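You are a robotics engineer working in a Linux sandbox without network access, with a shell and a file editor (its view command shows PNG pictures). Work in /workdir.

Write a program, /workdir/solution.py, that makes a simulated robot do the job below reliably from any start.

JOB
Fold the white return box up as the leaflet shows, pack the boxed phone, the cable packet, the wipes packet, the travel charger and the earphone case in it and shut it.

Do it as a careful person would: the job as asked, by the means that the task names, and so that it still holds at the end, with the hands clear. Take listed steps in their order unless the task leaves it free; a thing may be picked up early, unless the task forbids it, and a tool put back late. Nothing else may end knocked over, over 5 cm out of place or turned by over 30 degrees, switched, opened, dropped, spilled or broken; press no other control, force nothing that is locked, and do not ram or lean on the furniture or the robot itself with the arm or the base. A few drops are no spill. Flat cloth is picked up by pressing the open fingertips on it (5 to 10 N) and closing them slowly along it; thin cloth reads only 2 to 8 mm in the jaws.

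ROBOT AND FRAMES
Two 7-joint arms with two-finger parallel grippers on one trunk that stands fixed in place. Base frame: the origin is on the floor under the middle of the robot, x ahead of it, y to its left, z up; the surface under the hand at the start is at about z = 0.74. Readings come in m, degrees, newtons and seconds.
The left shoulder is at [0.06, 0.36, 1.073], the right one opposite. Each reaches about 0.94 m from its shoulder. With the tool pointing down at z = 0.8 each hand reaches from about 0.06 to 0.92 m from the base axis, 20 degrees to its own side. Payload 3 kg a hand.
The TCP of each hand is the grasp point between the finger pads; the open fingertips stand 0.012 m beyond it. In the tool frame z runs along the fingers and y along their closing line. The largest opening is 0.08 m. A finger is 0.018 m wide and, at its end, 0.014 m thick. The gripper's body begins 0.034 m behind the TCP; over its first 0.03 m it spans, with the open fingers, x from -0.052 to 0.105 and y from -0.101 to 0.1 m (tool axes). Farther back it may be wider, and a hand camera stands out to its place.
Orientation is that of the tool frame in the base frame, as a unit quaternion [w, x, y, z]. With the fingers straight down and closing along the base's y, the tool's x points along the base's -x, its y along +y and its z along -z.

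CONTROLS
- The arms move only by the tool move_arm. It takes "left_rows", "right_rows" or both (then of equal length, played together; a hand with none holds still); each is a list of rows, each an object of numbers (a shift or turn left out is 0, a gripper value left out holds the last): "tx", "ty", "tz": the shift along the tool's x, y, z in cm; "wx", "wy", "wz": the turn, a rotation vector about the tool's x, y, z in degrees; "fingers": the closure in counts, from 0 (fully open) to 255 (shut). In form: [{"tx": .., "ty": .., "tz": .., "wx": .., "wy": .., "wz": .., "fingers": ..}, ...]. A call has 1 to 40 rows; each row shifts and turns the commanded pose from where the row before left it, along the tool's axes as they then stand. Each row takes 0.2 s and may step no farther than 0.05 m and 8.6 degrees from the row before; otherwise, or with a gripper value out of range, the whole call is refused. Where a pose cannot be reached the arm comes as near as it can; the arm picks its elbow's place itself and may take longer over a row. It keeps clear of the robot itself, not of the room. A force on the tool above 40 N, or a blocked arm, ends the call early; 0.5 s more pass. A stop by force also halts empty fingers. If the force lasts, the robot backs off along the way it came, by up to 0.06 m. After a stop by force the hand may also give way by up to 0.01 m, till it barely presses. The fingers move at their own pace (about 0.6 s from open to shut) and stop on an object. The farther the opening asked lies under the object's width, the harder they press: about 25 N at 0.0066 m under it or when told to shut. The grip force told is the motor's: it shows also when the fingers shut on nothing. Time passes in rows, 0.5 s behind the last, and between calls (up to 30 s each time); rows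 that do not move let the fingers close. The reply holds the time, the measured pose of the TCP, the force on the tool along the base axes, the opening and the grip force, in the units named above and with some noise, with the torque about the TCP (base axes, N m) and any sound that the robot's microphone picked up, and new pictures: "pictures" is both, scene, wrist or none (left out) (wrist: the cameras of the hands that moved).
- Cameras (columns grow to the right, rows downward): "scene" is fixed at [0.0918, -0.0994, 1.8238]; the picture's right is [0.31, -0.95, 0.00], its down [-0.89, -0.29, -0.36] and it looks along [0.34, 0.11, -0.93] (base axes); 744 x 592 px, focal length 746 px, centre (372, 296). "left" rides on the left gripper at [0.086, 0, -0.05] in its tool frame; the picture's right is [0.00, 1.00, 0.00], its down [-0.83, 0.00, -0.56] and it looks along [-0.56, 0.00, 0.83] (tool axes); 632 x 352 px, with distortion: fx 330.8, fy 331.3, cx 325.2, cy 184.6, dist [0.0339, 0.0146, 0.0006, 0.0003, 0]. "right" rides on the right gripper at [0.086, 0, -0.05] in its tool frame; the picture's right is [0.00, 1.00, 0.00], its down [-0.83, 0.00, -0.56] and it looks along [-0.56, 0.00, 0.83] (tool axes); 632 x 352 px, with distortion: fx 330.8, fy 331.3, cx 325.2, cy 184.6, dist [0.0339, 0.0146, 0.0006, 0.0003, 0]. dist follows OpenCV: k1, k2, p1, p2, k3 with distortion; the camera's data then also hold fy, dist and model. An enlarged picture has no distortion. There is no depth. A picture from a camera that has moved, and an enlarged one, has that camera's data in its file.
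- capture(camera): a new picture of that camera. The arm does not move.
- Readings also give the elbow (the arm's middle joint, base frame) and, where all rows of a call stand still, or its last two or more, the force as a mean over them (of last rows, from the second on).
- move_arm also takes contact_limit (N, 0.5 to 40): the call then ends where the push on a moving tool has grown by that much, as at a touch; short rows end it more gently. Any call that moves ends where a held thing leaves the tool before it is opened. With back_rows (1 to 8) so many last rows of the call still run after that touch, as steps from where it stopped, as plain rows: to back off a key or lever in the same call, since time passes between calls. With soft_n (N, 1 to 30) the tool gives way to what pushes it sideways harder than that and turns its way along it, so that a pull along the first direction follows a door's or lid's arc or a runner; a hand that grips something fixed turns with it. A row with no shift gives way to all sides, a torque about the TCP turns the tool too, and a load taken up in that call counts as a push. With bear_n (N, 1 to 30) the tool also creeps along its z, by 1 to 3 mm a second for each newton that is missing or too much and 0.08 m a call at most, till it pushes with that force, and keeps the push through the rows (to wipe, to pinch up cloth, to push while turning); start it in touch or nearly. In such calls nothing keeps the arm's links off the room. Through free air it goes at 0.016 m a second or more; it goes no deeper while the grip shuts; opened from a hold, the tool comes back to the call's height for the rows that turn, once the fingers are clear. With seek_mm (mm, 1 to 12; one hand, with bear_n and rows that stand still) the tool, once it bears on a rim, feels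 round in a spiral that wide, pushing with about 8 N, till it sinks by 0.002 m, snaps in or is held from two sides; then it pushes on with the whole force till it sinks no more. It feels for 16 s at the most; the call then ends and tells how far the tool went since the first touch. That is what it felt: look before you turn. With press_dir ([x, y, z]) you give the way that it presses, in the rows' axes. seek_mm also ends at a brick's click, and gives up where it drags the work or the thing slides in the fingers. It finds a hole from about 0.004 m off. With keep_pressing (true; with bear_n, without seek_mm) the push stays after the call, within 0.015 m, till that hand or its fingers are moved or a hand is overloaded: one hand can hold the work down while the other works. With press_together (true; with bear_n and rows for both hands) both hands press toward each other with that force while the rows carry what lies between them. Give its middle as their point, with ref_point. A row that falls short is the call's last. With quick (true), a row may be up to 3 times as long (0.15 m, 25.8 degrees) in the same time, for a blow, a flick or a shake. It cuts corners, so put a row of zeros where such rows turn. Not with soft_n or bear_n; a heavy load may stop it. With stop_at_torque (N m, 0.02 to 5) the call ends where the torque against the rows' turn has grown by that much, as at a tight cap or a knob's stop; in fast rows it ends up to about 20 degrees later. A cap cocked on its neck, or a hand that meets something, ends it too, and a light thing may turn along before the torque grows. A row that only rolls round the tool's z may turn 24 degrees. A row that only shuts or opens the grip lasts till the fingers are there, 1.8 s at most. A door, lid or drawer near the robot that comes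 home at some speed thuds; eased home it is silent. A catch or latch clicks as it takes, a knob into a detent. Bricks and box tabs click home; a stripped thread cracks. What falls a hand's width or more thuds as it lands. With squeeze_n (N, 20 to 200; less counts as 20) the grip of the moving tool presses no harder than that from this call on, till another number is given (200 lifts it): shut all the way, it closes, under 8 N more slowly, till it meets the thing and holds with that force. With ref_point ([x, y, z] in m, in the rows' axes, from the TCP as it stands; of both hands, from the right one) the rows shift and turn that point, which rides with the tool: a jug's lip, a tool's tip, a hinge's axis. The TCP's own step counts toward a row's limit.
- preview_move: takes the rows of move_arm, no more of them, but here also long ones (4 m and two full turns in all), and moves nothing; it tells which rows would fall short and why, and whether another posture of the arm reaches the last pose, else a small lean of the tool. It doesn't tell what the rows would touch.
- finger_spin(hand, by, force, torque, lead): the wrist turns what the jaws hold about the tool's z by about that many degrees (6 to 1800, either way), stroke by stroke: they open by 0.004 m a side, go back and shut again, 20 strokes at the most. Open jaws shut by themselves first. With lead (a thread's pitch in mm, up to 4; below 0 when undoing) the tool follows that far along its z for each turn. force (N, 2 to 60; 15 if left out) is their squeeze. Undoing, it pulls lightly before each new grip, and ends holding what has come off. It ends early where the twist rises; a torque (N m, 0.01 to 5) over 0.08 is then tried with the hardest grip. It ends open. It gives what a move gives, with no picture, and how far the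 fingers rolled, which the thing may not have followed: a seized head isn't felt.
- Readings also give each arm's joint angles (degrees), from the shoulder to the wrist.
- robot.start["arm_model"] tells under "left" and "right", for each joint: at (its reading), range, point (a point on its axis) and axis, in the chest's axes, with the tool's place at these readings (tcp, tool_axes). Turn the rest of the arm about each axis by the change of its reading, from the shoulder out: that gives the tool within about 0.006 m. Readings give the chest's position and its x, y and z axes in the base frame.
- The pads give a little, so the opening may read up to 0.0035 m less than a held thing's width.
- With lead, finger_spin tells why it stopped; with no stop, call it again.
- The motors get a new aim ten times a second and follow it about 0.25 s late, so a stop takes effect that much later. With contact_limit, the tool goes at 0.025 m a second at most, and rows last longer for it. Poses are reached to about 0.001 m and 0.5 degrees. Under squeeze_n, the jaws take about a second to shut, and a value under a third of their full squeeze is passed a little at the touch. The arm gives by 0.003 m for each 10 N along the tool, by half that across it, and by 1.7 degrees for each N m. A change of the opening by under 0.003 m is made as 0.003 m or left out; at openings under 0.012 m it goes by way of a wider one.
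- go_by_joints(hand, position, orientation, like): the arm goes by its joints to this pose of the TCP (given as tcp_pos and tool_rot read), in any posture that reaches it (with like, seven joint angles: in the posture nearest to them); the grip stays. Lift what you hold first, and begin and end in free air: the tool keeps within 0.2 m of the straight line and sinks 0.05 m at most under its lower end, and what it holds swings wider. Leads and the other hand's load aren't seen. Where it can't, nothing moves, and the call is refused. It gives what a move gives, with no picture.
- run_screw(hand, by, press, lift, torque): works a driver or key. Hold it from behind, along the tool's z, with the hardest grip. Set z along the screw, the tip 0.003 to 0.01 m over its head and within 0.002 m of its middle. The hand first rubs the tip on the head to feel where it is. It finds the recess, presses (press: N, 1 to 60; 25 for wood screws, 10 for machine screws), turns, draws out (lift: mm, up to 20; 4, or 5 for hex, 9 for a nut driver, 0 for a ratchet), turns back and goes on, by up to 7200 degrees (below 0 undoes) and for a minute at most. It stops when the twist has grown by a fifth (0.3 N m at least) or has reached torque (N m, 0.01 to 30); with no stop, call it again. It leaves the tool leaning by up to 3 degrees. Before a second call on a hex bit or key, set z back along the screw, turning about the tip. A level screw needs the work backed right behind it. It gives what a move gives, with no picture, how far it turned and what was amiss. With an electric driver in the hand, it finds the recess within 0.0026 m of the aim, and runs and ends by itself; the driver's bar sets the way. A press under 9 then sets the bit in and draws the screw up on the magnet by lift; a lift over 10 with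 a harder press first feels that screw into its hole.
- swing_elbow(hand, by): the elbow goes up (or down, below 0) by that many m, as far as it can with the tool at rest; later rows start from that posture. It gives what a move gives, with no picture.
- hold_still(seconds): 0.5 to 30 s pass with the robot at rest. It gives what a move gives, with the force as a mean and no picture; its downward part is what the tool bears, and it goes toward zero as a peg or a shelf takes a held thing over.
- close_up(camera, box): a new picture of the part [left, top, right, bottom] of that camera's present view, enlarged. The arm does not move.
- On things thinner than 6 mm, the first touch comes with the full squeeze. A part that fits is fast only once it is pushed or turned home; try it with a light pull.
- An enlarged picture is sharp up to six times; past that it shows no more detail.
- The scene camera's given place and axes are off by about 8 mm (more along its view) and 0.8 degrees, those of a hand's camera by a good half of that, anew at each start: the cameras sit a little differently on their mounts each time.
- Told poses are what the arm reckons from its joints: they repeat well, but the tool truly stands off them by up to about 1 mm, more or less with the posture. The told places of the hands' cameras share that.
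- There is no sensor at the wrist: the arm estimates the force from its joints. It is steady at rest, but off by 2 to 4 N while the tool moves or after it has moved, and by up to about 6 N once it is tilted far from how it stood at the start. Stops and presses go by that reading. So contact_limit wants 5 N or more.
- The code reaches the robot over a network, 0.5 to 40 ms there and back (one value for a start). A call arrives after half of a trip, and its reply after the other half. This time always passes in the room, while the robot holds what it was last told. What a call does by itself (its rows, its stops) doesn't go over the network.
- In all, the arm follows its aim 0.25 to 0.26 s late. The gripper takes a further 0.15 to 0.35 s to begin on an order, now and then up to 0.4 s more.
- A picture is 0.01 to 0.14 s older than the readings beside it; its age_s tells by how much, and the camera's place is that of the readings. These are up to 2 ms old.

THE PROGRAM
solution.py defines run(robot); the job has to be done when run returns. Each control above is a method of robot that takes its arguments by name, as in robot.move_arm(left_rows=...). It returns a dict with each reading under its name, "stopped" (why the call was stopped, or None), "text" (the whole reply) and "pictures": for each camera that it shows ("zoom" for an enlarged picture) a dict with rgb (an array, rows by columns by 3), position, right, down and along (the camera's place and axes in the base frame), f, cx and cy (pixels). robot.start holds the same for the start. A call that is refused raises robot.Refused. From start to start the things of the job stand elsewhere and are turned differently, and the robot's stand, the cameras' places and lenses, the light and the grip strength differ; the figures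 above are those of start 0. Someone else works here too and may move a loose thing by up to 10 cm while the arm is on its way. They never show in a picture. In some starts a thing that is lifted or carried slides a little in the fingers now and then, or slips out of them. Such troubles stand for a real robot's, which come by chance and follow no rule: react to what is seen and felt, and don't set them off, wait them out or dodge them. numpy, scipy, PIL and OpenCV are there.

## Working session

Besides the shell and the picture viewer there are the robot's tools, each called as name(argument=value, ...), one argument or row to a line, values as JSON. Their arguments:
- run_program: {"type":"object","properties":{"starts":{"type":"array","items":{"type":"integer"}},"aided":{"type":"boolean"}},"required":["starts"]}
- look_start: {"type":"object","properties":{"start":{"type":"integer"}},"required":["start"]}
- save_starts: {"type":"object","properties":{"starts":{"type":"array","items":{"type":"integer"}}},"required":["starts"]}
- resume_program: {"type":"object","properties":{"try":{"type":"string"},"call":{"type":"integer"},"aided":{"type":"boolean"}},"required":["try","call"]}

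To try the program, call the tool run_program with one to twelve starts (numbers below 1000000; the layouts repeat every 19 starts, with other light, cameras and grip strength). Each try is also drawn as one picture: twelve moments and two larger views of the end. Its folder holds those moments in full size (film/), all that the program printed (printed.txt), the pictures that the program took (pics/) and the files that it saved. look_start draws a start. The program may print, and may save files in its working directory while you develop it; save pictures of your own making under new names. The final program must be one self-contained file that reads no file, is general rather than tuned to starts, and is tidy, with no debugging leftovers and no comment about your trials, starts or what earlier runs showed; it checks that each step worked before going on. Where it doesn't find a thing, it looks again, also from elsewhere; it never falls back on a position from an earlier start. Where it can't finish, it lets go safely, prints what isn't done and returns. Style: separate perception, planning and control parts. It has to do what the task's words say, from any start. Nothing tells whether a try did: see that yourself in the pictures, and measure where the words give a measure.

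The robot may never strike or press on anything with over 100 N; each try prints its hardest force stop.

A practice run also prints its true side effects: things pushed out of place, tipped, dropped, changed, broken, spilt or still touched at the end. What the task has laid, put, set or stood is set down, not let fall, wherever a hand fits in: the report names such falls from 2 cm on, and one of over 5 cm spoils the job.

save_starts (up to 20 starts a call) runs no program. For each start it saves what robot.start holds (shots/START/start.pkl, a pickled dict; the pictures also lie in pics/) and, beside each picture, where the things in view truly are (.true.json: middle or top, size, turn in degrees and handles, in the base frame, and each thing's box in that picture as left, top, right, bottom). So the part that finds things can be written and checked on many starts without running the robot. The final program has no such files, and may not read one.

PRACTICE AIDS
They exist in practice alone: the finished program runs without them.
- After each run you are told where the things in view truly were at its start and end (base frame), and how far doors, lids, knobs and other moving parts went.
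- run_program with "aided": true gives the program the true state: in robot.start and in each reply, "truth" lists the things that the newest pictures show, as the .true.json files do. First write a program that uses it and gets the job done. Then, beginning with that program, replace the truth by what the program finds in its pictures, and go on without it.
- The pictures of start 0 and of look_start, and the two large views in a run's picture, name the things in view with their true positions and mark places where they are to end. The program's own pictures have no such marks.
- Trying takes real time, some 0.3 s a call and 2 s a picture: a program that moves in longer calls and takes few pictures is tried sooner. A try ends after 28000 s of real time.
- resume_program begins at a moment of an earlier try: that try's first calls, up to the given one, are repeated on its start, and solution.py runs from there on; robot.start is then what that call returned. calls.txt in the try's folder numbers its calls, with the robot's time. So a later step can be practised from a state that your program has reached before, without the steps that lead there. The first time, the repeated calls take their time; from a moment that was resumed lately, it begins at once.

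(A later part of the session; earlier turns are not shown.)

```bash
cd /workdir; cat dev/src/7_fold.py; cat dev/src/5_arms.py
```

```text
# ======================================================================================
# Control: folding and shutting the box
# ======================================================================================

CREASE_TIME = 6  # seconds that a fold is kept over-bent, so that it springs back less
PINCH_WIDTHS = 9.55, 9.7, 9.4, 9.55, 10.1, 9.1  # mm between the jaws at which the tabs may meet their slots
SHUT = {'back': 90, 'lid': 90, 'flap': 90}
LOCKED = {'front': 90, 'top': 87, 'inner': 93, ('side', 1): 89, ('side', -1): 89}


class Folder(Worker):
    """The steps of the leaflet."""

    def fold_until(self, name, angle, spot, action, expected, first=None):
        """Work on a panel, with the box held down at a spot, until it rests at this angle or beyond.

        Before each try, `first` sees to it that the fingers can get at the panel.
        """
        def attempt():
            if first:
                first()
            hand = self.hold(spot)
            if not done():
                self.expected = expected
                action(hand)
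                self.watch(hand)
                self.look(hand)

        def done():
            return self.box.fold(name) >= angle

        self.insist('folding the %s' % (name if isinstance(name, str) else name[0]), attempt, done, 8)

    def lift(self, name, edge, spot, angle=13):
        """Raise a flat panel off the table by pressing a finger's pad against its edge."""
        def pad_end(hand):
            pose = self.here(hand)
            point = pose.position + pose.axes @ vec(0, np.sign(pose.axes[:, 1] @ edge.out) * OPEN / 2, TIP)
            return (point - edge.hinge) @ edge.out - edge.width, point[2]

        def action(hand):
            way_in = [edge.pad(edge.width + 7 * MM, z * MM) for z in (50, 20, 8, 3, 0, -1.5)]
            cramped = hand == self.lid_hand and self.box.frame.to_base(edge.hinge)[0] < 0.385
            self.approach(hand, way_in + edge.lift(0, 0, 0, 52), 0 if cramped else 30)
            self.go(hand, way_in[:2])
            self.go(hand, way_in[2:])
            table, before, depth = pad_end(hand)[1], self.felt(hand) @ edge.out, 2.5 * MM
            self.go(hand, [edge.pad(edge.width + 2 * MM, table), edge.pad(edge.width - depth, table - 2.5 * MM)],
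                    step=MM)
            for _ in range(4):
                slack, force = pad_end(hand)[0], self.felt(hand) @ edge.out - before
                squeeze = slack + depth
                more = (17.5 - force) / np.clip(force / max(squeeze, 0.5 * MM), 1800, 7000)
                if force > 11:
                    break
                depth += min(more, 3 * MM)
                self.go(hand, [edge.pad(edge.width - depth, table - 2.5 * MM)], step=MM)
            arc = edge.lift(np.clip(slack, -5 * MM, 4 * MM), np.clip(squeeze + more, 2 * MM, 11 * MM), table, 52)
            self.go(hand, arc + [edge.pad(edge.width + 7 * MM, edge.width / 2 + 0.03, 0)])

        self.fold_until(name, angle, spot, action, {name: 20})

    def bend(self, name, edge, spot, top, angle, lift):
        """Push a raised panel over to `top` from outside, so that it springs back to `angle` or beyond."""
        def action(hand):
            start = np.clip(self.box.fold(name), 8, 70) + 2
            first = edge.bend(start).shifted(edge.out * 7 * MM)
            arc = [edge.bend(a) for a in (*np.linspace(start, top - 20, 10), *np.linspace(top - 15, top, 6))]
            self.approach(hand, [first] + arc)
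            self.go(hand, [first])
            self.go(hand, arc)
            self.arms.wait(CREASE_TIME)
            self.go(hand, [edge.bend(a) for a in np.linspace(top, 55, 5)] + [edge.bend(55).shifted(UP * 0.04)])
            self.box = self.box.folded({ear: -15 for ear in family(name) - {name}})

        self.fold_until(name, angle, spot, action, {name: angle + 4}, lift)

    def fold_sides(self):
        near = int(self.near[0])
        for k in (near, -near):
            self.lift(('side', k), side_edge(k, -0.065), ON_FLOOR)
        for k in (-near, near):
            self.bend(('side', k), side_edge(k, 0.02), ON_LID, 160, 84,
                      partial(self.lift, ('side', k), side_edge(k, -0.065), ON_FLOOR, 9))

    def fold_ears(self, end, spot):
        def action(hand):
            distance = self.box.frame.to_base(k * 0.1 * X)[0]
            way_in, pinch, way_out = ear_paths(k, end, np.clip(self.box.fold(name) - 15, -15, 50), distance)
            self.approach(hand, way_in)
            self.go(hand, way_in[:2])
            self.go(hand, way_in[2:], step=0.01)
            self.go(hand, [pinch])
            self.arms.wait(CREASE_TIME)
            self.go(hand, way_in[-1:])
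            self.go(hand, way_out)

        for k in int(self.near[0]), -int(self.near[0]):
            name = 'ear', k, end
            self.fold_until(name, 80, spot, action, {name: 90})

    def raise_front_wall(self):
        def action(hand):
            way_in, carry, way_back = front_paths(self.near)
            self.approach(hand, way_in + carry)
            self.go(hand, [way_in[0].shifted(UP * 0.02)])
            self.go(hand, way_in)
            self.go(hand, [STILL.opened(0)], squeeze_n=30)
            self.go(hand, carry)
            self.arms.wait(3)
            self.go(hand, way_back + [STILL.opened(0.05)])
            self.box = self.box.folded({'top': 5})

        self.fold_until('front', 30, ON_REAR_FLOOR, action, {'front': 45, 'inner': 28},
                        partial(self.lift, 'inner', inner_edge(self.near), ON_REAR_FLOOR, 9))

    def lock_front_wall(self):
        """Roll the inner wall over the ears, pinch the two walls until the tabs are over their slots, and press."""
        def squeeze(hand, poses, **options):
            return self.arms.attempt({hand: self.in_base(poses)}, **options)

        def seat(hand, clicks):
            aim = vec(0, -0.079, 0.016)
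            for _ in range(8):
                stopped = squeeze(hand, [Pose(aim)], step=2 * MM)
                self.arms.wait(1)
                if stopped or self.arms.clicks >= clicks:
                    break
                force = self.felt(hand)
                aim = aim + vec(force[0] / 6000, 0, -np.clip((35 - np.linalg.norm(force)) / 3000, 0, 3 * MM))
            return self.arms.clicks >= clicks

        def action(hand):
            path = (reroll_path if self.box.fold('top') > 30 else roll_path)(self.near)
            clicks, give = self.arms.clicks + 2, 1.35 * MM
            self.approach(hand, path)
            self.go(hand, path[:2])
            self.go(hand, path[2:-13], squeeze_n=35)
            self.box = self.box.folded({'top': 35})
            self.go(hand, path[-13:])
            self.arms.wait(3)
            for width in np.array(PINCH_WIDTHS) * MM:
                for _ in range(3):
                    squeeze(hand, [Pose(vec(0, -0.078, 0.029), None, 0.015)] + [STILL] * 3)
                    squeeze(hand, [Pose(vec(0, -0.079, 0.022), None, width - give)] + [STILL] * 6)
                    error = self.arms.pose(hand).opening - width
                    if abs(error) < 0.36 * MM:
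                        break
                    give += 0.5 * np.clip(error, -MM, MM)
                if seat(hand, clicks):
                    self.box, self.expected = self.box.folded(LOCKED), {}
                    break
            self.go(hand, [STILL.opened(0.04), STILL, STILL])

        self.fold_until('front', LOCKED['front'], ON_LID, action, {'front': 50, 'inner': 75})

    def raise_lid(self):
        """Stand the back wall and the lid up, with the flap's raised edge as the handle."""
        def action(hand):
            path = stand_path(self.box, 92)
            self.approach(hand, path)
            self.go(hand, path)
            self.arms.wait(1)
            self.go(hand, path[:-6:-1] + [path[-5].shifted(Y * 0.12)])

        self.fold_until('back', 12, ON_WALL_LEANING, action, {'back': 21, 'lid': 10},
                        partial(self.lift, 'flap', flap_edge(self.near), ON_LID_HINGE, 14))

    def push_out(self):
        """Push the tray away from the robot, if the wings are to be folded farther out."""
        def distance():
            return wings_frame(self.room, self.box.frame).x - self.box.frame.x

        def action():
            self.inspect()
            self.retire(self.lid_hand)
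            path = push_path(self.near, distance())
            self.approach(self.front_hand, path)
            self.go(self.front_hand, path[:1])
            self.go(self.front_hand, path[1:], step=6 * MM)
            self.box = self.box.moved(self.box.frame._replace(x=self.box.frame.x + distance()))
            self.inspect()

        self.insist('pushing the box out', action,
                    lambda: self.box.frame.x > max(0.47, self.room.near + 0.158) or distance() < 0.01)

    def fold_lid_rims(self):
        self.push_out()
        for k in int(self.near[0]), -int(self.near[0]):
            self.bend(('wing', k), wing_edge(k, 0.253), ON_LID_ROOT, 157, 85,
                      partial(self.lift, ('wing', k), wing_edge(k, 0.226), ON_LID_ROOT))
        self.bend('flap', flap_edge(Y), ON_LID_ROOT, 108, 54,
                  partial(self.lift, 'flap', flap_edge(self.near), ON_LID_ROOT, 9))

    def crease_lid(self):
        """Stand the lid up and bend it forward, so that it stays half raised."""
        hand = self.hold(ON_WALL_LEANING)
        path = stand_path(self.box, 90) + crease_path((90, lid) for lid in np.linspace(5, 43, 7))
        self.approach(hand, path)
        self.expected = {'back': 33, 'lid': 19}
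        self.go(hand, path)
        self.arms.wait(3)
        self.go(hand, crease_path([(90, 35), (90, 25), (75, 22), (60, 22), (45, 20), (30, 20)]))
        self.go(hand, [self.here(hand).shifted(vec(0, 0.04, 0.04))])
        self.watch(hand)
        self.look(hand)

    def tuck_lid(self):
        """Lower the lid with one hand while the other bends the flap in behind the front wall."""
        front, hand, near = self.front_hand, self.hold(ON_WALL_LEANING), self.near
        back, lid = min(30, self.box.fold('back')), self.box.fold('lid')
        swing = [on_lid(near, b, max(lid, 15 + b / 6), 0.135, 35) for b in np.linspace(back, 90, 8)]
        swing += [on_lid(near, 90, *values) for values in ((36, 0.12, 36), (41, 0.1, 40), (45, 0.085, 45))]
        first = swing[0].shifted(Y * 0.03)
        self.approach(hand, [first] + swing + [caliper(near, lid) for lid in (50, 93, 50)] + swing[-1:])
        self.go(hand, [first.shifted(UP * 0.04), first])
        self.expected = {'back': 36, 'lid': 45}
        self.go(hand, swing)
        self.held = None
        self.go(front, [self.here(front).shifted(by * MM) for by in (UP * 3, vec(0, -30, 8))]
                + [Pose(vec(0, -0.14, 0.11), None, 0.06)])
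        self.go(hand, [caliper(near, 50).shifted(Y * 4 * MM), caliper(near, 56)], step=0.01)
        self.go(front, [on_flap(56, 55).shifted(vec(0, -0.02, 0.012)), on_flap(56, 55)])
        folds = [(56, flap) for flap in (60, 70, 80, 90, 98, 105, 105)]
        folds += [(58, 107), (60, 108), (63, 108), (66, 108), (66, 108), (69, 108), (72, 107), (75, 106), (75, 106)]
        away = [on_flap(75, 106).shifted(by * MM) for by in (vec(0, -4, 0), vec(0, -38, 10))]
        self.arms.move({front: self.in_base([on_flap(*pair) for pair in folds] + away),
                        hand: self.in_base([caliper(near, lid) for lid in [*(pair[0] for pair in folds), 77, 79]])})
        self.go(hand, [caliper(near, lid) for lid in (85, 90, 93)], step=3 * MM)
        self.arms.wait(CREASE_TIME)
        self.go(hand, [caliper(near, 93).shifted(vec(0, 3, 5) * MM)])
        self.go(hand, [self.here(hand).at_height(0.15)])
        self.check_shut()

    def check_shut(self):
        """See from the front that the lid has stayed down."""
        self.arms.wait(3)
        self.watch(self.front_hand)
        views = [self.eyes.view(self.front_hand)]
        box = locate_box(views, self.box.folded(SHUT), {'back': (78, 98), 'lid': (78, 100)})
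        if not (box and box.fold('back') + box.fold('lid') > 173 and board_share(views, box, 'lid') > 0.7):
            raise Failed('the lid has sprung open')
        self.box, self.expected = box, {}

    def shut(self):
        self.insist('creasing the lid', self.crease_lid)
        self.insist('shutting the lid', self.tuck_lid)


# ======================================================================================
# Control: the arms
# ======================================================================================

def row_between(start, end):
    shift, twist = (end.position - start.position) @ start.axes * 100, to_rotvec(start.axes.T @ end.axes)
    row = dict(zip(('tx', 'ty', 'tz', 'wx', 'wy', 'wz'), map(float, (*shift, *twist))))
    if end.opening is not None:
        row['fingers'] = int(round(255 * (1 - np.clip(end.opening / OPEN, 0, 1))))
    return row


class Arms:
    """Moves the hands through poses in the base frame and keeps the latest readings."""

    def __init__(self, robot):
        self.robot, self.readings, self.clicks = robot, robot.start, 0
        self.aims = {hand: self.pose(hand) for hand in HANDS}
        self.shunned = []  # the postures that the arms have failed to get to

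    def call(self, control, **arguments):
        try:
            reply = getattr(self.robot, control)(**arguments)
        except self.robot.Refused as refusal:
            raise Failed('%s was refused: %s' % (control, refusal))
        self.readings = {**self.readings, **reply}
        self.clicks += reply['text'].count('click')
        return reply

    def pose(self, hand):
        axes = Rotation.from_quat(np.roll(self.readings[hand + '_tool_rot'], -1)).as_matrix()
        return Pose(vec(*self.readings[hand + '_tcp_pos']), axes, self.readings[hand + '_gripper_width'])

    def posture(self, hand):
        return Posture(hand, self.readings[hand + '_joint angles'])

    def force(self, hand):
        return vec(*self.readings[hand + '_ft_force'])

    def picture(self, hand):
        return self.call('capture', camera=hand)['pictures'][hand]

    def wait(self, seconds):
        self.call('hold_still', seconds=seconds)

    def attempt(self, ways, step=0.04, **options):
        """Move the hands together through their poses; return why they stopped early, or None."""
        poses = {hand: interpolate(hand, self.aims[hand], ways[hand], step) for hand in ways}
        count = max(map(len, poses.values()))
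        for first in range(0, count, 40):
            for hand in ways:
                part = (poses[hand] + poses[hand][-1:] * count)[first:min(count, first + 40)]
                options[hand + '_rows'] = [row_between(*pair) for pair in zip([self.aims[hand]] + part, part)]
                self.aims[hand] = part[-1].opened(None)
            reply = self.call('move_arm', **options)
            reason = reply['stopped'] or ('out of reach' if 'out of reach' in reply['text'] else None)
            if reason:
                self.aims = {hand: self.pose(hand).opened(None) for hand in HANDS}
                return reason
        return None

    def move(self, ways, step=0.04, **options):
        reason = self.attempt(ways, step, **options)
        if reason:
            raise Failed('the %s hand stopped: %s' % (' or '.join(ways), reason))

    def swing(self, way, pose):
        """Take an arm by its joints through postures, the last of which puts the hand at `pose`."""
        hand, postures = way[0].hand, joint_steps(way, 50)
        if pose.opening is not None and abs(pose.opening - self.pose(hand).opening) > 2 * MM:
            self.move({hand: [STILL.opened(pose.opening)]})
        self.shunned.append(way[-1])
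        for posture in postures:
            aim = pose if posture is postures[-1] else posture.pose()
            quaternion = np.roll(Rotation.from_matrix(aim.axes).as_quat(), 1)
            reply = self.call('go_by_joints', hand=hand, position=aim.position.tolist(),
                              orientation=quaternion.tolist(), like=posture.joints.tolist())
            self.aims[hand] = (self.pose(hand) if reply['stopped'] else aim).opened(None)
            if reply['stopped']:
                raise Failed('the %s arm stopped: %s' % (hand, reply['stopped']))
        self.shunned.pop()
```

```bash
cd /workdir; cat dev/src/4_plan.py
```

```text
# ======================================================================================
# Planning: ways for the arms
# ======================================================================================

EASY, TIGHT = -0.0015, -0.012  # the margin that counts as room enough, and the least that the arms may move with
OUTLOOKS = [(0.45, 0.33, 1.15, 0), (0.36, 0.25, 1.2, 10), (0.33, 0.3, 1.1, 0), (0.42, 0.2, 1.25, 0)]


def outlook(hand, number=0):
    """A pose high over the hand's own side of the table, to look from and to wait in."""
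    x, y, z, lean = OUTLOOKS[number]
    return Pose(vec(x, SIDE[hand] * y, z), tool(-X, X, lean), OPEN)


def heading(hand, axes):
    """Tool axes as a turn about the vertical, within the range that the hand's wrist covers, and the rest."""
    across = np.cross(axes[:, 2], -UP)
    lean = np.degrees(np.arccos(min(1, -axes[2, 2])))
    upright = from_rotvec(across / max(np.linalg.norm(across), 1e-9) * lean) @ axes
    middle = 180 - 80 * SIDE[hand]
    angle = middle + wrap(np.degrees(np.arctan2(upright[1, 0], upright[0, 0])) - middle)
    return angle, turn(UP, -angle) @ axes


def interpolate(hand, start, poses, step=0.04):
    """The way through these poses in steps that each make one row."""
    rows = []
    for pose in poses:
        end = Pose(*(old if new is None else new for old, new in zip(start[:2], pose)), pose.opening)
        (first, rest), (last, new_rest) = heading(hand, start.axes), heading(hand, end.axes)
        tilt = to_rotvec(rest.T @ new_rest)
        count = max(np.linalg.norm(end.position - start.position) / step,
                    np.hypot(np.linalg.norm(tilt), last - first) / 8)
        for share in np.linspace(0, 1, max(1, int(np.ceil(count - 1e-6))) + 1)[1:]:
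            rows.append(Pose(start.position + (end.position - start.position) * share,
                             turn(UP, first + (last - first) * share) @ rest @ from_rotvec(tilt * share), end.opening))
        start = end
    return rows


def clear_height(place, obstacles, radius=0.15, under=0.055):
    """How high the TCP must be at a place for the hand, and all that hangs `under` it within `radius`, to be clear."""
    distance = np.linalg.norm(obstacles[:, :2] - place[:2], axis=1)
    return max(obstacles[distance < radius, 2].max(initial=TABLE_Z + 0.005) + under,
               obstacles[distance < 0.125, 2].max(initial=TABLE_Z) - 0.02)


def from_above(poses, obstacles):
    """These poses with the way down to the first and the way up from the last."""
    first, last = (pose.at_height(max(clear_height(pose.position, obstacles), pose.position[2]))
                   for pose in (poses[0], Pose(poses[-1].position)))
    return [first, *poses, last]


def joint_steps(postures, step):
    """The way through these postures, with no joint turning farther than `step` at a time."""
    return [Posture(a.hand, joints) for a, b in zip(postures, postures[1:])
            for joints in np.linspace(a.joints, b.joints, 2 + int(np.abs(b.joints - a.joints).max() / step))[1:]]


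class Planner:
    """Finds postures and ways that keep the arms off the table, the wall, the leaflet, each other and given points.

    Each comes with its margin: the room to spare, which is below 0 where there is less than is wanted.
    """

    def __init__(self, room, points=np.zeros((0, 3))):
        self.room, self.points = room, points

    def clearance(self, posture, other):
        balls = posture.balls()
        gaps = np.linalg.norm(balls[:, None] - other.balls(), axis=2) - BALL_RADII[:, None] - BALL_RADII
        return min((gaps - np.where(np.outer(BALL_LINKS == 6, BALL_LINKS == 6), 0.01, 0.024)).min(),
                   (balls[:, 1] - BALL_RADII).min() - self.room.right - 0.008,
                   (balls[:, 2] - BALL_RADII).min() - TABLE_Z - 0.005,
                   (self.room.leaflet_gap(balls) - BALL_RADII).min(),
                   (np.linalg.norm(self.points[:, None] - balls, axis=2) - BALL_RADII).min(initial=1) - 0.012)

    def follow(self, posture, rows, other, enough):
        """The least margin on the way through these rows, down to `enough`; a joint's degree counts as 1.5 mm."""
        least = np.inf
        for row in rows:
            posture = posture.toward(row)
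            if not posture:
                return -np.inf
            least = min(least, self.clearance(posture, other), (posture.play() - 8) * 1.5 * MM,
                        (posture.ease() - 0.06) * 0.1)
            if least < enough:
                break
        return least

    def posture_for(self, hand, poses, other=None, twist=0, shunned=()):
        """The posture in which to begin these poses, as near `twist` as leaves room for them all, and its margin."""
        def cost(posture):
            tried = sum(bad.hand == hand and np.abs(bad.joints - posture.joints).max() < 30 for bad in shunned)
            return (abs(posture.twist - twist) * 0.03 + tried * 5) * MM

        other = other or Posture.solve(OTHER[hand], outlook(OTHER[hand]))
        rows, best, score = poses[:1], (None, 2 * TIGHT), 2 * TIGHT
        for row in interpolate(hand, poses[0], poses, 0.02):
            if np.abs(row.position - rows[-1].position).max() > 0.008 or np.abs(row.axes - rows[-1].axes).max() > 0.05:
                rows.append(row)
        for posture in sorted(Posture.all_for(hand, poses[0]), key=cost):
            if score + cost(posture) >= 0:
                break
            margin = min(0, self.follow(posture, rows, other, score + cost(posture)))
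            if margin - cost(posture) > score:
                best, score = (posture, margin), margin - cost(posture)
        return best

    def room_for(self, hand, poses, other=None):
        return self.posture_for(hand, poses, other)[1]

    def trip(self, start, end, other, obstacles):
        """Postures for the empty hand to pass on the way from one to another, and the margin on that way."""
        def margin(posture):
            pose, balls = posture.pose(), posture.balls()
            near = obstacles[np.linalg.norm(obstacles - pose.position, axis=1) < 0.3]
            gaps = ([pose.gap(near), (np.linalg.norm(near[::5, None] - balls, axis=2) - BALL_RADII).min()]
                    if len(near) else [])
            tips = pose.tip_corners()
            return min(self.clearance(posture, other), self.room.leaflet_gap(tips).min() - 0.01,
                       tips[:, 2].min() - TABLE_Z - 0.03, pose.position[0] - 0.25, min(gaps, default=1) - 0.02)

        def detours():
            yield []
            own = Y * SIDE[start.hand]
            for shift in (UP * 0.06, vec(-0.05, 0, 0.06), own * 0.08 + UP * 0.06, vec(-0.05, 0, 0.15),
                          own * 0.2, own * 0.32):
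                first, last = (posture.toward(posture.pose().shifted(shift)) for posture in (start, end))
                yield from ([first], [last], [first, last])
            hub = Pose(vec(min(0.52, self.room.leaflet.x - 0.2), SIDE[start.hand] * 0.26, TABLE_Z + 0.25),
                       end.pose().axes)
            for posture in sorted(Posture.all_for(start.hand, hub), key=lambda posture: abs(posture.twist))[:12:2]:
                yield from ([posture], [start.toward(start.pose().shifted(UP * 0.06)), posture])

        wanted, best = min(0, margin(start) - 2 * MM, margin(end) - 2 * MM), (None, -np.inf)
        for detour in detours():
            if all(posture and posture.play() > 2 for posture in detour):
                way = [start, *detour, end]
                least = min(map(margin, joint_steps(way, 5))) - wanted
                best = max(best, (way, least), key=lambda choice: choice[1])
                if least >= 0:
                    break
        return best


# ======================================================================================
# Planning: the folds, in the box frame
# ======================================================================================

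BACK_HINGE = vec(0, 81.5, 1.5) * MM
WALL, LID = 53 * MM, 153.5 * MM


def way(angle):
    """The unit vector that rises from +y by this angle."""
    return vec(0, *cos_sin(angle))


def touching(point, axes, edge=(0, 0), opening=None):
    """The pose that puts a spot of the fingertips, given by its tool x and y, on a point."""
    return Pose(point - axes @ vec(*edge, TIP), axes, opening)


def pressing(point, axes):
    """The pose that puts the lowest line of the open fingertips on a point."""
    corners = Pose(np.zeros(3), axes, OPEN).tip_corners()
    return Pose(point - corners[corners[:, 2] < corners[:, 2].min() + 1e-4].mean(0), axes, OPEN)


class Edge(namedtuple('Edge', 'hinge out width camera')):
    """A panel as a hand meets it: a point of its hinge, its way out and width, and where the camera faces."""

    def pad(self, reach, height, lean=2.5, opening=OPEN):
        """The pose with the end of the outer finger's pad that far from the hinge and that high."""
        axes = tool(self.camera, self.out, lean)
        side = np.sign(axes[:, 1] @ self.out)
        return touching(self.hinge + self.out * reach + UP * height, axes, (0, side * opening / 2), opening)

    def lift(self, slack, squeeze, table, top):
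        """The arc that raises the panel by friction, pressing `squeeze` into its edge at first, and the way back."""
        def arc(angle, press, low, lean=2.5):
            c, s = cos_sin(angle)
            return self.pad(slack + (self.width - press) * c, table + (self.width - press) * s - low, lean)

        angles = list(np.degrees(vec(0, 0, 1, 2, 3.5, 5, 7, 9, 11, 13, 15.5, 18) * MM / self.width))
        angles += list(np.linspace(angles[-1], top, 6)[1:])
        up = [arc(a, squeeze * (1 - ramp(a, 20, 55)), (2.5 + 4 * ramp(a, 0, 45)) * MM, 2.5 + 12 * ramp(a, 15, 60))
              for a in angles]
        back = [arc(a, -gap * MM, 6 * MM) for a, gap in ((top - 12, 0), (top / 2, 3), (top / 3, 7))]
        return up + [STILL] * 5 + back

    def behind(self, angle):
        """Reach and height of a fingertip that pushes the panel to this angle from outside."""
        c, s = cos_sin(angle)
        if angle <= 90:
            return self.width * c + 1.5 * MM, max(self.width * s - 9.5 * MM, 3 * MM)
        arm = self.width - 11 * MM
        return arm * c + 1.5 * MM * s, 1.5 * MM + arm * s - 1.5 * MM * c

    def bend(self, angle):
        """The pose that pushes the panel to this angle with a pad, or with the fingers' side if they face that way."""
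        reach, height = self.behind(angle)
        if self.camera @ self.out < 0.5:
            return self.pad(reach, height, 0)
        return touching(self.hinge + self.out * reach + UP * height, tool(self.camera), (-HALF_FINGER, 0), 0.04)


class Hold(namedtuple('Hold', 'y z camera lean force twist watch')):
    """Where and how hard the open fingertips press the box down, and at which y the other hand watches.

    The hand leans toward its camera's side.
    """

    def pose(self, rise=0.0):
        """The pose at the spot; `rise` swings the spot up about the back hinge."""
        point = BACK_HINGE + turn(X, rise) @ (vec(0, self.y, self.z) - BACK_HINGE)
        return pressing(point, tool(self.camera, self.camera, self.lean))


ON_FLOOR = Hold(0, BOARD, Y, 25, 26, 55, -0.13)
ON_REAR_FLOOR = Hold(0.04, BOARD, Y, 25, 24, 55, -0.13)
ON_LID = Hold(0.165, BOARD, Y, 15, 25, 40, -0.13)
ON_LID_HINGE = Hold(0.139, BOARD, -Y, 25, 26, 55, 0.29)
ON_LID_ROOT = Hold(0.159, BOARD, -Y, 25, 26, 55, 0.29)
ON_WALL = Hold(-0.078, 0.057, -Y, 0, 28, 45, 0.16)
ON_WALL_LEANING = Hold(-0.08, 0.056, -Y, 35, 25, 30, 0.18)


def side_edge(k, y):
    return Edge(vec(k * 0.1015, y, 0), k * X, WALL, -Y)


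def wing_edge(k, y):
    return Edge(vec(k * 0.097, y, 0), k * X, 0.0455, Y)


def flap_edge(camera):
    return Edge(vec(0, 0.288, 0), Y, 0.045, camera)


def inner_edge(camera):
    return Edge(vec(0, -0.138, 0), -Y, 0.055, camera)


def ear_paths(k, end, start, distance, top=153):
    """Fold an ear in with the inner finger while the outer one backs the side wall: way in, last pose, way out.

    At a small `distance` from the robot, where the arm is cramped, the hand leans over the box at first.
    """
    opening, height, wall = 0.054, 0.02, 0.1025
    lean = 24 if distance < 0.345 else 12 if distance < 0.45 else 0

    def contact(angle, arm):
        c, s = cos_sin(angle)
        return wall - arm * s + 1.5 * MM * c, 0.078 + arm * c + 1.5 * MM * s + HALF_FINGER

    def push(angle):
        """The finger slides toward the hinge, which lifts the ear's foot over the board and its crease."""
        back = FINGER_THICKNESS * (angle < 90)
        x, y = contact(angle, 0.038 - 0.011 * ramp(angle, 50, 105) + back)
        axes = tool(end * Y, k * X, 11 * (1 - ramp(angle, 60, 100)))
        axes = turn(end * X, lean * (1 - ramp(angle, 0, 40))) @ axes
        point = vec(k * (x + back), end * y, height)
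        width = opening - 0.034 * (1 - ramp(angle, 0, 50))
        return touching(point, axes, (0, -np.sign(axes[0, 1] * k) * width / 2), width)

    x, y = contact(top, 0.044)
    last = Pose(vec(k * (x + wall + MM) / 2, end * y, height + TIP), tool(end * Y), opening)
    first = push(start).shifted(k * X * 0.008)
    way_in = [first.at_height(0.085), first] + [push(angle) for angle in np.linspace(start + 10, 115, 11)] + [last]
    way_out = [push(angle) for angle in np.linspace(115, 70, 4)] + [Pose(push(70).position + UP * 0.06, last.axes)]
    return way_in, last.opened(wall + MM - x), way_out


def front_paths(near):
    """Stand the lifted inner wall up and close in on it; then carry the front wall upright by it, and back a little."""
    edge = inner_edge(near)

    def stand(angle, opening=OPEN):
        c, s = cos_sin(angle)
        return edge.pad(edge.width * c + 1.5 * MM, max(edge.width * s - 0.017, 2 * MM), opening=opening)

    def carry(angle):
        c, s = cos_sin(angle)
        return Pose(vec(0, -0.0815 - 0.0575 * c, 0.055 * s + 0.036 + TIP), tool(near))

    way_in = [edge.pad(edge.width + 6 * MM, 2 * MM)] + [stand(angle) for angle in np.linspace(10, 85, 8)]
    way_in += [STILL] * 2 + [stand(85, opening) for opening in np.linspace(0.07, 0.02, 6)] + [carry(0).opened(0.012)]
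    return way_in, [carry(angle) for angle in np.linspace(0, 88, 12)], [carry(75), carry(60)]


def roll_path(near):
    """Push the front wall upright and roll the inner wall over the ears, until both stand between the fingers."""
    def finger(y, z, opening):
        return touching(vec(0, y - opening / 2, z), tool(near), opening=opening)

    def raised(angle, back=0.0):
        c, s = cos_sin(angle)
        return finger(-0.097 - 0.1115 * c - 1.5 * MM * s - back, max(0.1115 * s - 0.0145, 0.014), 0)

    def rolled(angle, wall, top, opening):
        _, y, z = (vec(0, -0.0815, 0.0015) + WALL * way(180 - wall) + 6.5 * MM * way(180 - wall - top)
                   + 1.5 * MM * way(180 - angle))
        c, s = cos_sin(angle)
        if angle <= 90:
            arm = 0.036 + 0.007 * angle / 90
            return finger(y + arm * s - FINGER_THICKNESS, z + arm * c, opening)
        arm = 0.0295 + 0.0115 * ramp(angle, 90, 140)
        return finger(y + arm * s, z + arm * c, opening)

    stations = [(15, 72, 10, 20), (30, 80, 10, 44), (45, 85, 10, 44), (60, 87, 10, 44), (70, 88, 15, 44),
                (80, 88, 15, 44), (90, 88, 15, 44), (100, 88, 20, 44), (110, 88, 25, 44), (120, 88, 30, 44),
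                (130, 88, 40, 40), (140, 88, 50, 34), (150, 88, 60, 28), (165, 89, 70, 20)]
    path = [raised(35, 6 * MM).at_height(0.142), raised(35, 6 * MM)]
    path += [raised(angle) for angle in np.linspace(35, 75, 5)]
    for i, (angle, wall, top, opening) in enumerate(stations):
        path += [rolled(angle, wall, top, opening * MM)] + [STILL] * (2 if i in (3, 6, 9, 11, 13) else 0)
    return path + [finger(-0.0783, 0.016, 0)]


def reroll_path(near):
    """Bring the front wall back between the fingers, after it has sprung open with the inner wall rolled over."""
    edge, path = Edge(vec(0, -0.0815, 0), -Y, WALL, near), roll_path(near)
    first = edge.bend(35).shifted(-Y * 8 * MM)
    push = [edge.bend(angle) for angle in np.linspace(35, 88, 8)]
    reach_over = [edge.pad(3.5 * MM, z * MM, lean, opening * MM) for z, lean, opening in (
        (44, 16, 80), (45, 24, 68), (45, 24, 56), (45, 24, 46), (45, 24, 44), (45, 24, 44), (42, 12, 44), (40, 0, 42))]
    return [first.at_height(0.142), first] + push + reach_over + path[-8:]


def push_path(near, distance):
    """Push the tray away from the robot by its near side wall."""
    return [touching(near * (0.104 - by) + vec(0, 0.02, 0.018), tool(near), (-HALF_FINGER, 0), 0.06)
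            for by in (-0.012, distance, distance - 0.012)]


def lid_point(back, lid, along):
    """The point of the lid's outer face that lies this far from its hinge, at these folds."""
    return BACK_HINGE + WALL * way(back) + along * way(back + lid) + 1.5 * MM * way(back + lid - 90)


def stand_path(box, top):
    """Get the fingers' side under the lid's far end and swing it up about the back hinge, to this angle."""
    root = lid_point(box.fold('back'), box.fold('lid'), LID)
    slope = box.fold('back') + box.fold('lid') + box.fold('flap')
    upright = slope > 60  # an upright flap would catch behind the hand's body, unless the hand leans away from it
    end = (root if upright else root + 0.0445 * way(slope)) - BACK_HINGE
    radius, first = np.linalg.norm(end), np.degrees(np.arctan2(end[2], end[1]))

    def arc(angle, inward=0.0):
        lean = 12 + (22 if upright else 6) * (1 - ramp(angle, 30, 70))
        point = BACK_HINGE + (radius - inward) * way(angle)
        below = 0.013 + 0.009 * ramp(angle, 45, 75) if upright else 0.022 + 0.012 * ramp(angle, 12, 35)
        return touching(point - min(below, point[2] - 0.009) * way(90 - lean), tool(Y, Y, lean),
                        (-HALF_FINGER, 0), 0.06)

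    start = arc(first).shifted(Y * 0.018)
    rise = [arc(angle, 4 * MM * (1 - ramp(angle, 20, 50))) for angle in np.linspace(first + 3, top, 20)]
    return [start.at_height(start.position[2] + 0.08), start, arc(first), arc(first, 4 * MM)] + rise


def crease_path(folds):
    """Push the lid with the fingers' side through these pairs of back and lid folds."""
    return [touching(lid_point(back, lid, 0.132), tool(Y, Y, 12), (-HALF_FINGER, 0)) for back, lid in folds]


def on_lid(near, back, lid, along, lean, inner=False):
    """The open hand astride the back wall, its leading fingertip on the lid by its outer or inner edge."""
    axes = tool(near, Y, lean)
    half = OPEN / 2 + (0 if inner else FINGER_THICKNESS)
    return touching(lid_point(back, lid, along), axes, (0, -np.sign(axes[1, 1]) * half), OPEN)


def caliper(near, lid):
    """One fingertip holds the lid at this fold while the other finger backs the back wall."""
    c, s = cos_sin(lid)
    return on_lid(near, 90, lid, (OPEN * cos_sin(97 - lid)[0] - 2 * MM + 1.5 * MM * c) / s, 97 - lid, inner=True)


def on_flap(lid, flap):
    """The front hand's fingertips against the flap's outer face."""
    root = BACK_HINGE + WALL * UP + LID * way(90 + lid)
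    point = root + (0.032 - 0.005 * ramp(lid, 60, 75)) * way(90 + lid + flap) + 1.5 * MM * way(lid + flap)
    return touching(point, tool(-Y, -Y, 35), (-HALF_FINGER, 0), 0.06)


# ======================================================================================
# Planning: the work place, and where the things are taken and put
# ======================================================================================

BLANK = np.array([(99, -196), (155, -138), (155, 138), (143, 264), (81, 333),
                  (-81, 333), (-143, 264), (-155, 138), (-155, -138), (-99, -196)]) @ np.eye(2, 3) * MM

# Where a thing goes. The jaws close over its length (0) or width (1), along the box's x or y,
# and off its middle by a share of its other side.
Slot = namedtuple('Slot', 'x y span closing offset')
SLOTS = {'wipes packet': Slot(-20 * MM, -37 * MM, 1, X, 0),
         'earphone case': Slot(-68.5 * MM, -15.5 * MM, 0, Y, 0),
         'travel charger': Slot(71 * MM, 21 * MM, 0, Y, 0),
         'cable packet': Slot(48.5 * MM, -25.5 * MM, 1, Y, -0.125),
         'boxed phone': Slot(-22 * MM, 43 * MM, 1, Y, 0)}
GRIP_HEIGHT = 8.5 * MM  # of the fingertips over a thing's foot
ATTITUDES = (0, 0), (15, 0), (30, 0), (30, 20), (30, -20), (35, 35), (35, -35)


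def slot_frame(name, frame):
    """A packed thing's frame, for the box at `frame`; it may as well lie turned by 180 degrees."""
    slot = SLOTS[name]
    yaw = 90 * ((slot.closing @ Y > 0.5) == (slot.span == 0))
    return Frame(*frame.to_base(vec(slot.x, slot.y, 0))[:2], frame.yaw + yaw)


def work_frame(room, now, reach=0.255):
    """Where to fold: square between the hands, with room for them to work within `reach` before the leaflet.

    The near panels' edges either lie well on the table or stand well over its edge.
    """
    yaw = 180 * round(now.yaw / 180)
    y = -0.035 * np.sign(cos_sin(yaw)[0])
    hand = vec(0, y, TABLE_Z + 0.045) + np.outer(np.linspace(-0.15, 0.15, 9), Y)
    xs = [x for x in np.arange(room.near + 0.168, 0.61, 0.003)
          if room.leaflet_gap(hand + X * (x + reach)).min() > 0.002]
    return Frame(min(xs, key=lambda x: abs(x - max(0.53, room.near + 0.185)), default=room.near + 0.134), y, yaw)


def wings_frame(room, now):
    """Where to fold the lid's wings: farther out, if the near one would be at the table's edge or the robot."""
    frame = work_frame(room, now)
    return frame._replace(x=max(frame.x, min(work_frame(room, now, 0.212).x, max(0.47, room.near + 0.17))))


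def frames_between(start, end, count):
    last = end.x, end.y, start.yaw + wrap(end.yaw - start.yaw)
    return [Frame(*values) for values in np.linspace(start, last, count)]


def cage(k, cameras, gap):
    """Shut fingers in two opposite inner corners of the flat blank, for the front hand and the lid hand."""
    poses = []
    for corner, out, camera in zip(((k * 0.099, -0.138), (-k * 0.098, 0.281)), ((k, -1), (-k, 1)), cameras):
        axes = tool(camera)
        half = np.abs(axes @ vec(HALF_FINGER, FINGER_THICKNESS, 0))[:2]
        poses.append(touching(vec(*(corner + (half + gap) * out), MM), axes, opening=0))
    return poses


def cage_way(pose, frames):
    """A hand's way into its corner from where it can look, along with the blank, and out."""
    return ([pose.shifted(UP * 0.09).opened(OPEN).to_base(frames[0])] + [pose.to_base(frame) for frame in frames]
            + [pose.shifted(UP * 0.05).to_base(frames[-1])])


class Grip(namedtuple('Grip', 'hand pose width widest tilt', defaults=[np.eye(3)])):
    """How a hand holds a thing: its pose in the thing's frame, and the least and greatest width between the jaws.

    To take a thing that does not lie level, the hand may share its `tilt`.
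    """

    def at(self, frame, height=0.0):
        return self.pose.to_base(frame).shifted(UP * height)


def grips(name, frame, hand, spans, offset=0.0, attitudes=((0, 0),), spare=0.024):
    """Grips on a thing that lies at `frame`, for pairs of a lean and a skew, with `spare` room between the jaws.

    The hand leans to or from the shoulder, or from the wall. Jaws that stand askew turn the thing as they close.
    """
    size = THINGS[name].size
    home = unit(frame.from_base(SHOULDER * vec(1, -SIDE[hand], 1)) * vec(1, 1, 0))
    for (lean, skew), span, k in itertools.product(attitudes, spans, (1, -1)):
        c, s = cos_sin(abs(skew))
        across, widest = turn(UP, skew) @ (Y, X)[span], (size[span] + 2 * HALF_FINGER * s) / c
        homeward = across * np.sign(across @ home)
        for toward in [homeward] if skew or not lean else [home, homeward, -home, Y @ frame.axes]:
            pose = Pose(across * offset * size[1 - span], tool(k * across, toward, lean), min(OPEN, widest + spare))
            pose = pose.shifted(UP * ((3 * MM if lean else GRIP_HEIGHT) - pose.tip_corners()[:, 2].min()))
            if widest < OPEN - 0.015 and pose.opened(size[span] - 0.027).tip_corners()[:, 2].max() < size[2] - 4 * MM:
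                yield Grip(hand, pose, size[span], widest)


def carry_path(way_points, grip, thing, obstacles):
    """Poses along a way that hold the thing as low as it and the hand safely clear the obstacles."""
    radius = np.linalg.norm(thing.size[:2]) / 2 + np.linalg.norm(grip.pose.position[:2]) + 0.015
    rows = interpolate(grip.hand, way_points[0], way_points, 0.025)
    heights = [clear_height(row.position, obstacles, radius, grip.pose.position[2] + 0.012) for row in rows]
    heights = [max(h - 0.025 * max(0, abs(i - j) - 1) for j, h in enumerate(heights)) for i in range(len(rows))]
    return [row.at_height(height).opened(None) for row, height in zip(rows, heights)]


def carry_ways(room, box, grip, thing, start, end, obstacles):
    """Ways to carry a thing, straight or past a side of the box: the low and short ones first."""
    middle = interpolate(grip.hand, start, [end], 0.02)
    middle = middle[len(middle) // 2]
    corners = [box.frame.to_base(vec(k * 0.19, y, 0)) for k in (1, -1) for y in (0.08, 0.2)]
    routes = [[start, end]] + [[start, middle._replace(position=c), end] for c in corners if room.inset(c) > 0.04]
    paths = [carry_path(route, grip, thing, obstacles) for route in routes]
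    return sorted(paths, key=lambda path: sum(pose.position[2] - TABLE_Z for pose in path[:-1])
                  + 10 * max(pose.position[2] for pose in path))


def parking_places(room, name, frame, zones):
    """Free places for a thing, clear of these polygons and unlike each other; the near and handy ones come first."""
    def cost(place):
        return (np.hypot(place.x - frame.x, place.y - frame.y) + abs(place.yaw - frame.yaw) / 1500
                + 2 * max(0, place.x - 0.66) + 2 * max(0, 0.42 - place.x) + 2 * max(0, room.right + 0.2 - place.y))

    yaws = [frame.yaw] + [frame.yaw + wrap(yaw - frame.yaw, 180) for yaw in (0, 90)]
    grid = itertools.product(np.arange(room.near, 0.8, 0.015), np.arange(room.right + 0.13, room.left, 0.015), yaws)
    given = []
    for place in sorted((Frame(*values) for values in grid), key=cost):
        corners = THINGS[name].footprint(place)
        if (room.inset(corners).min() > 0.015 and room.leaflet_gap(corners).min() > 0.06
                and all(polygon_gap(corners, zone) > 0.042 for zone in zones)
                and all(np.hypot(p.x - place.x, p.y - place.y) > 0.05 or p.yaw != place.yaw for p in given)):
            given.append(place)
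            yield place
```

```bash
cd /workdir; cat dev/chk.py; cat dev/pv.py; cat dev/probe.py; cat dev/build.py; ls runs | tail -20
```

```text
#!/usr/bin/env python3
# chk.py RUN back [starts...] : the n-th last pictures of each try -> pics/s.png
import sys,glob,os; sys.path.insert(0,'/workdir/dev')
from util import *
run=sys.argv[1]; backs=[int(b) for b in sys.argv[2].split(',')]; cols=int(sys.argv[3]); sc=float(sys.argv[4])
ds=sorted(glob.glob(f'/workdir/runs/{run}_start*'))
if sys.argv[5:]: ds=[d for d in ds if d.split('start')[-1] in sys.argv[5:]]
ims=[]
for d in ds:
    fs=sorted(glob.glob(d+'/pics/*.png'))
    for b in backs:
        f=fs[-b]
        im=np.array(Image.open(f).convert('RGB')); im=cv2.resize(im,None,fx=sc,fy=sc,interpolation=cv2.INTER_AREA)
        cv2.putText(im,d.split('start')[-1]+' '+os.path.basename(f)[:-4]+f' -{b}',(3,14),0,0.5,(255,255,0),1); ims.append(im)
sheet(ims,cols,'/workdir/pics/s.png')
#!/usr/bin/env python3
# pv.py RUN cols scale CALL... (call numbers of captures; fN = film frame) -> pics/s.png
import sys; sys.path.insert(0,'/workdir/dev')
from util import *
run,cols,sc=sys.argv[1],int(sys.argv[2]),float(sys.argv[3]); ims=[]
for a in sys.argv[4:]:
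    r=run
    if ':' in a: r,a=a.split(':')
    f=sorted(glob.glob(rundir(r)+'/film/*.png'))[int(a[1:])] if a[0]=='f' else picmap(r)[int(a)]
    im=np.array(Image.open(f).convert('RGB')); k=sc*632/im.shape[1]; im=cv2.resize(im,None,fx=k,fy=k,interpolation=cv2.INTER_AREA)
    cv2.putText(im,a,(3,14),0,0.5,(255,255,0),1); ims.append(im)
sheet(ims,cols,'/workdir/pics/s.png')
def run(robot):
    seen = {}
    for cam in ('scene', 'left', 'right'):
        r = robot.capture(camera=cam)
        for t in r.get('truth') or []:
            seen[t['name']] = t
    for n, t in seen.items():
        if 'return box' in n:
            print(n.replace('white return box', 'box'), [round(v, 4) for v in t.get('centre', [])], t.get('now'), t.get('yaw'))
    print(r['text'][:900])
#!/usr/bin/env python3
"""build.py final | [until=NAME] [troubles=N] [resume=RUNDIR:CALL]   (build.py list RUNDIR shows checkpoints)"""
import sys,glob,pickle,zlib,base64
src=''.join(open(f).read() for f in sorted(glob.glob('/workdir/dev/src/*.py')))
a=sys.argv[1:]
def checks(r): return pickle.load(open(glob.glob(f'/workdir/runs/{r}*/checks.pkl')[0] if '_start' not in r else f'/workdir/runs/{r}/checks.pkl','rb'))
if a and a[0]=='list':
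    print('; '.join('%d %s'%(c['n'],c['label']) for c in checks(a[1]))); sys.exit()
if a!=['final']:
    o=dict(x.split('=',1) for x in a); state=None
    if 'resume' in o:
        r,n=o['resume'].split(':'); c=[c for c in checks(r) if c['n']==int(n)][-1]; print('resume',r,n,c['label'])
        state=base64.b64encode(zlib.compress(pickle.dumps(c))).decode()
    src+=open('/workdir/dev/harness.py').read()+'CONFIG = %r\n'%dict(until=o.get('until','~'),troubles=int(o.get('troubles',2)),state=state)
    if 'extra' in o: src+=open(o['extra']).read()
open('/workdir/solution.py','w').write(src); compile(src,'solution.py','exec'); print('built',len(src.splitlines()),'lines')
075_start209
075_start210
075_start213
075_start215
075_start219
076_start204
077_start204
078_start204
079_start204
079_start230
079_start231
079_start233
079_start235
079_start236
079_start237
079_start239
079_start240
079_start242
079_start244
079_start245
```

```bash
cd /workdir; python3 dev/chk.py 079 5,1 4 0.55; ls runs/079_start204; for d in runs/079_*; do echo == $d; cat $d/printed.txt | sort | uniq -c | sort -rn | head -8; done
```

```text
calls.txt
film
film.png
pics
printed.txt
solution.py
== runs/079_start204
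      1 Trouble packing the travel charger: the right hand stopped: stopped in row 7 (right hand): the held thing left the tool; the commanded pose is now the measured one.
      1 Trouble packing the cable packet: the cable packet did not come down.
      1 Trouble folding the side: the left hand stopped: stopped in row 12 (right hand): the force on the tool passed its limit at 40 N (the readings are from after the stop); the commanded pose is now the measured one.
      1 The box is folded, packed and shut.
== runs/079_start230
      1 The box is folded, packed and shut.
== runs/079_start231
      1 Trouble making room: the fingers did not close on the travel charger.
      1 The box is folded, packed and shut.
== runs/079_start233
      2 Trouble folding the side: the right hand stopped: stopped in row 13 (left hand): the force on the tool passed its limit at 40 N (the readings are from after the stop); the commanded pose is now the measured one.
      1 Trouble folding the side: the right hand stopped: stopped in row 7 (left hand): the force on the tool passed its limit at 40 N (the readings are from after the stop); the commanded pose is now the measured one.
      1 Trouble folding the side: the right hand stopped: stopped in row 15 (left hand): the force on the tool passed its limit at 40 N (the readings are from after the stop); the commanded pose is now the measured one.
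      1 The box is folded, packed and shut.
== runs/079_start235
      1 Trouble folding the side: the left hand stopped: stopped in row 7 (right hand): the force on the tool passed its limit at 40 N (the readings are from after the stop); the commanded pose is now the measured one.
      1 The box is folded, packed and shut.
== runs/079_start236
      1 Trouble folding the side: the left hand stopped: stopped in row 9 (right hand): the force on the tool passed its limit at 40 N (the readings are from after the stop); the commanded pose is now the measured one.
      1 The box is folded, packed and shut.
== runs/079_start237
     29 Trouble folding the inner: the left hand stopped: stopped in row 4 (left hand): the force on the tool passed its limit at 41 N (the readings are from after the stop); the commanded pose is now the measured one.
     10 Trouble folding the inner: the left hand stopped: stopped in row 4 (left hand): the force on the tool passed its limit at 40 N (the readings are from after the stop); the commanded pose is now the measured one.
      8 Trouble folding the front: no success in folding the inner.
      6 Trouble folding the inner: the left hand stopped: stopped in row 2 (left hand): the force on the tool passed its limit at 40 N (the readings are from after the stop); the commanded pose is now the measured one.
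      5 Trouble folding the inner: the left hand stopped: stopped in row 4 (left hand): the force on the tool passed its limit at 42 N (the readings are from after the stop); the commanded pose is now the measured one.
      1 Trouble making room: the left hand stopped: stopped in row 1 (left hand): the force on the tool changed by as much as was asked; the commanded pose now lies on the row's line, as far along as the tool got.
      1 Stopped: no success in folding the front. Not done: raise the front wall; roll the front wall over and lock it; fold the back ears in; raise the back wall and the lid; fold the lid's wings and flap; pack the wipes packet; pack the earphone case; pack the travel charger; pack the cable packet; pack the boxed phone; shut the box.
== runs/079_start239
      1 Trouble folding the wing: the left hand stopped: stopped in row 2 (left hand): the force on the tool passed its limit at 40 N (the readings are from after the stop); the commanded pose is now the measured one.
      1 The box is folded, packed and shut.
== runs/079_start240
      1 Trouble packing the cable packet: the left hand stopped: stopped in row 5 (left hand): the held thing left the tool; the commanded pose is now the measured one.
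      1 Trouble folding the side: the left hand stopped: stopped in row 8 (right hand): the force on the tool passed its limit at 40 N (the readings are from after the stop); the commanded pose is now the measured one.
      1 Trouble folding the side: the left hand stopped: stopped in row 14 (right hand): the force on the tool passed its limit at 40 N (the readings are from after the stop); the commanded pose is now the measured one.
      1 Trouble folding the side: the left hand stopped: stopped in row 12 (right hand): the force on the tool passed its limit at 40 N (the readings are from after the stop); the commanded pose is now the measured one.
      1 The box is folded, packed and shut.
== runs/079_start242
      1 Trouble folding the side: the left hand stopped: stopped in row 9 (right hand): the force on the tool passed its limit at 40 N (the readings are from after the stop); the commanded pose is now the measured one.
      1 The box is folded, packed and shut.
== runs/079_start244
      1 Trouble packing the wipes packet: the right hand stopped: stopped in row 20 (right hand): the held thing left the tool; the commanded pose is now the measured one.
      1 Trouble packing the cable packet: the left hand stopped: stopped in row 9 (left hand): the held thing left the tool; the commanded pose is now the measured one.
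      1 Trouble packing the cable packet: the left hand stopped: stopped in row 5 (left hand): the held thing left the tool; the commanded pose is now the measured one.
      1 Trouble folding the side: the left hand stopped: stopped in row 7 (right hand): the force on the tool passed its limit at 40 N (the readings are from after the stop); the commanded pose is now the measured one.
      1 The box is folded, packed and shut.
== runs/079_start245
      1 The box is folded, packed and shut.
```

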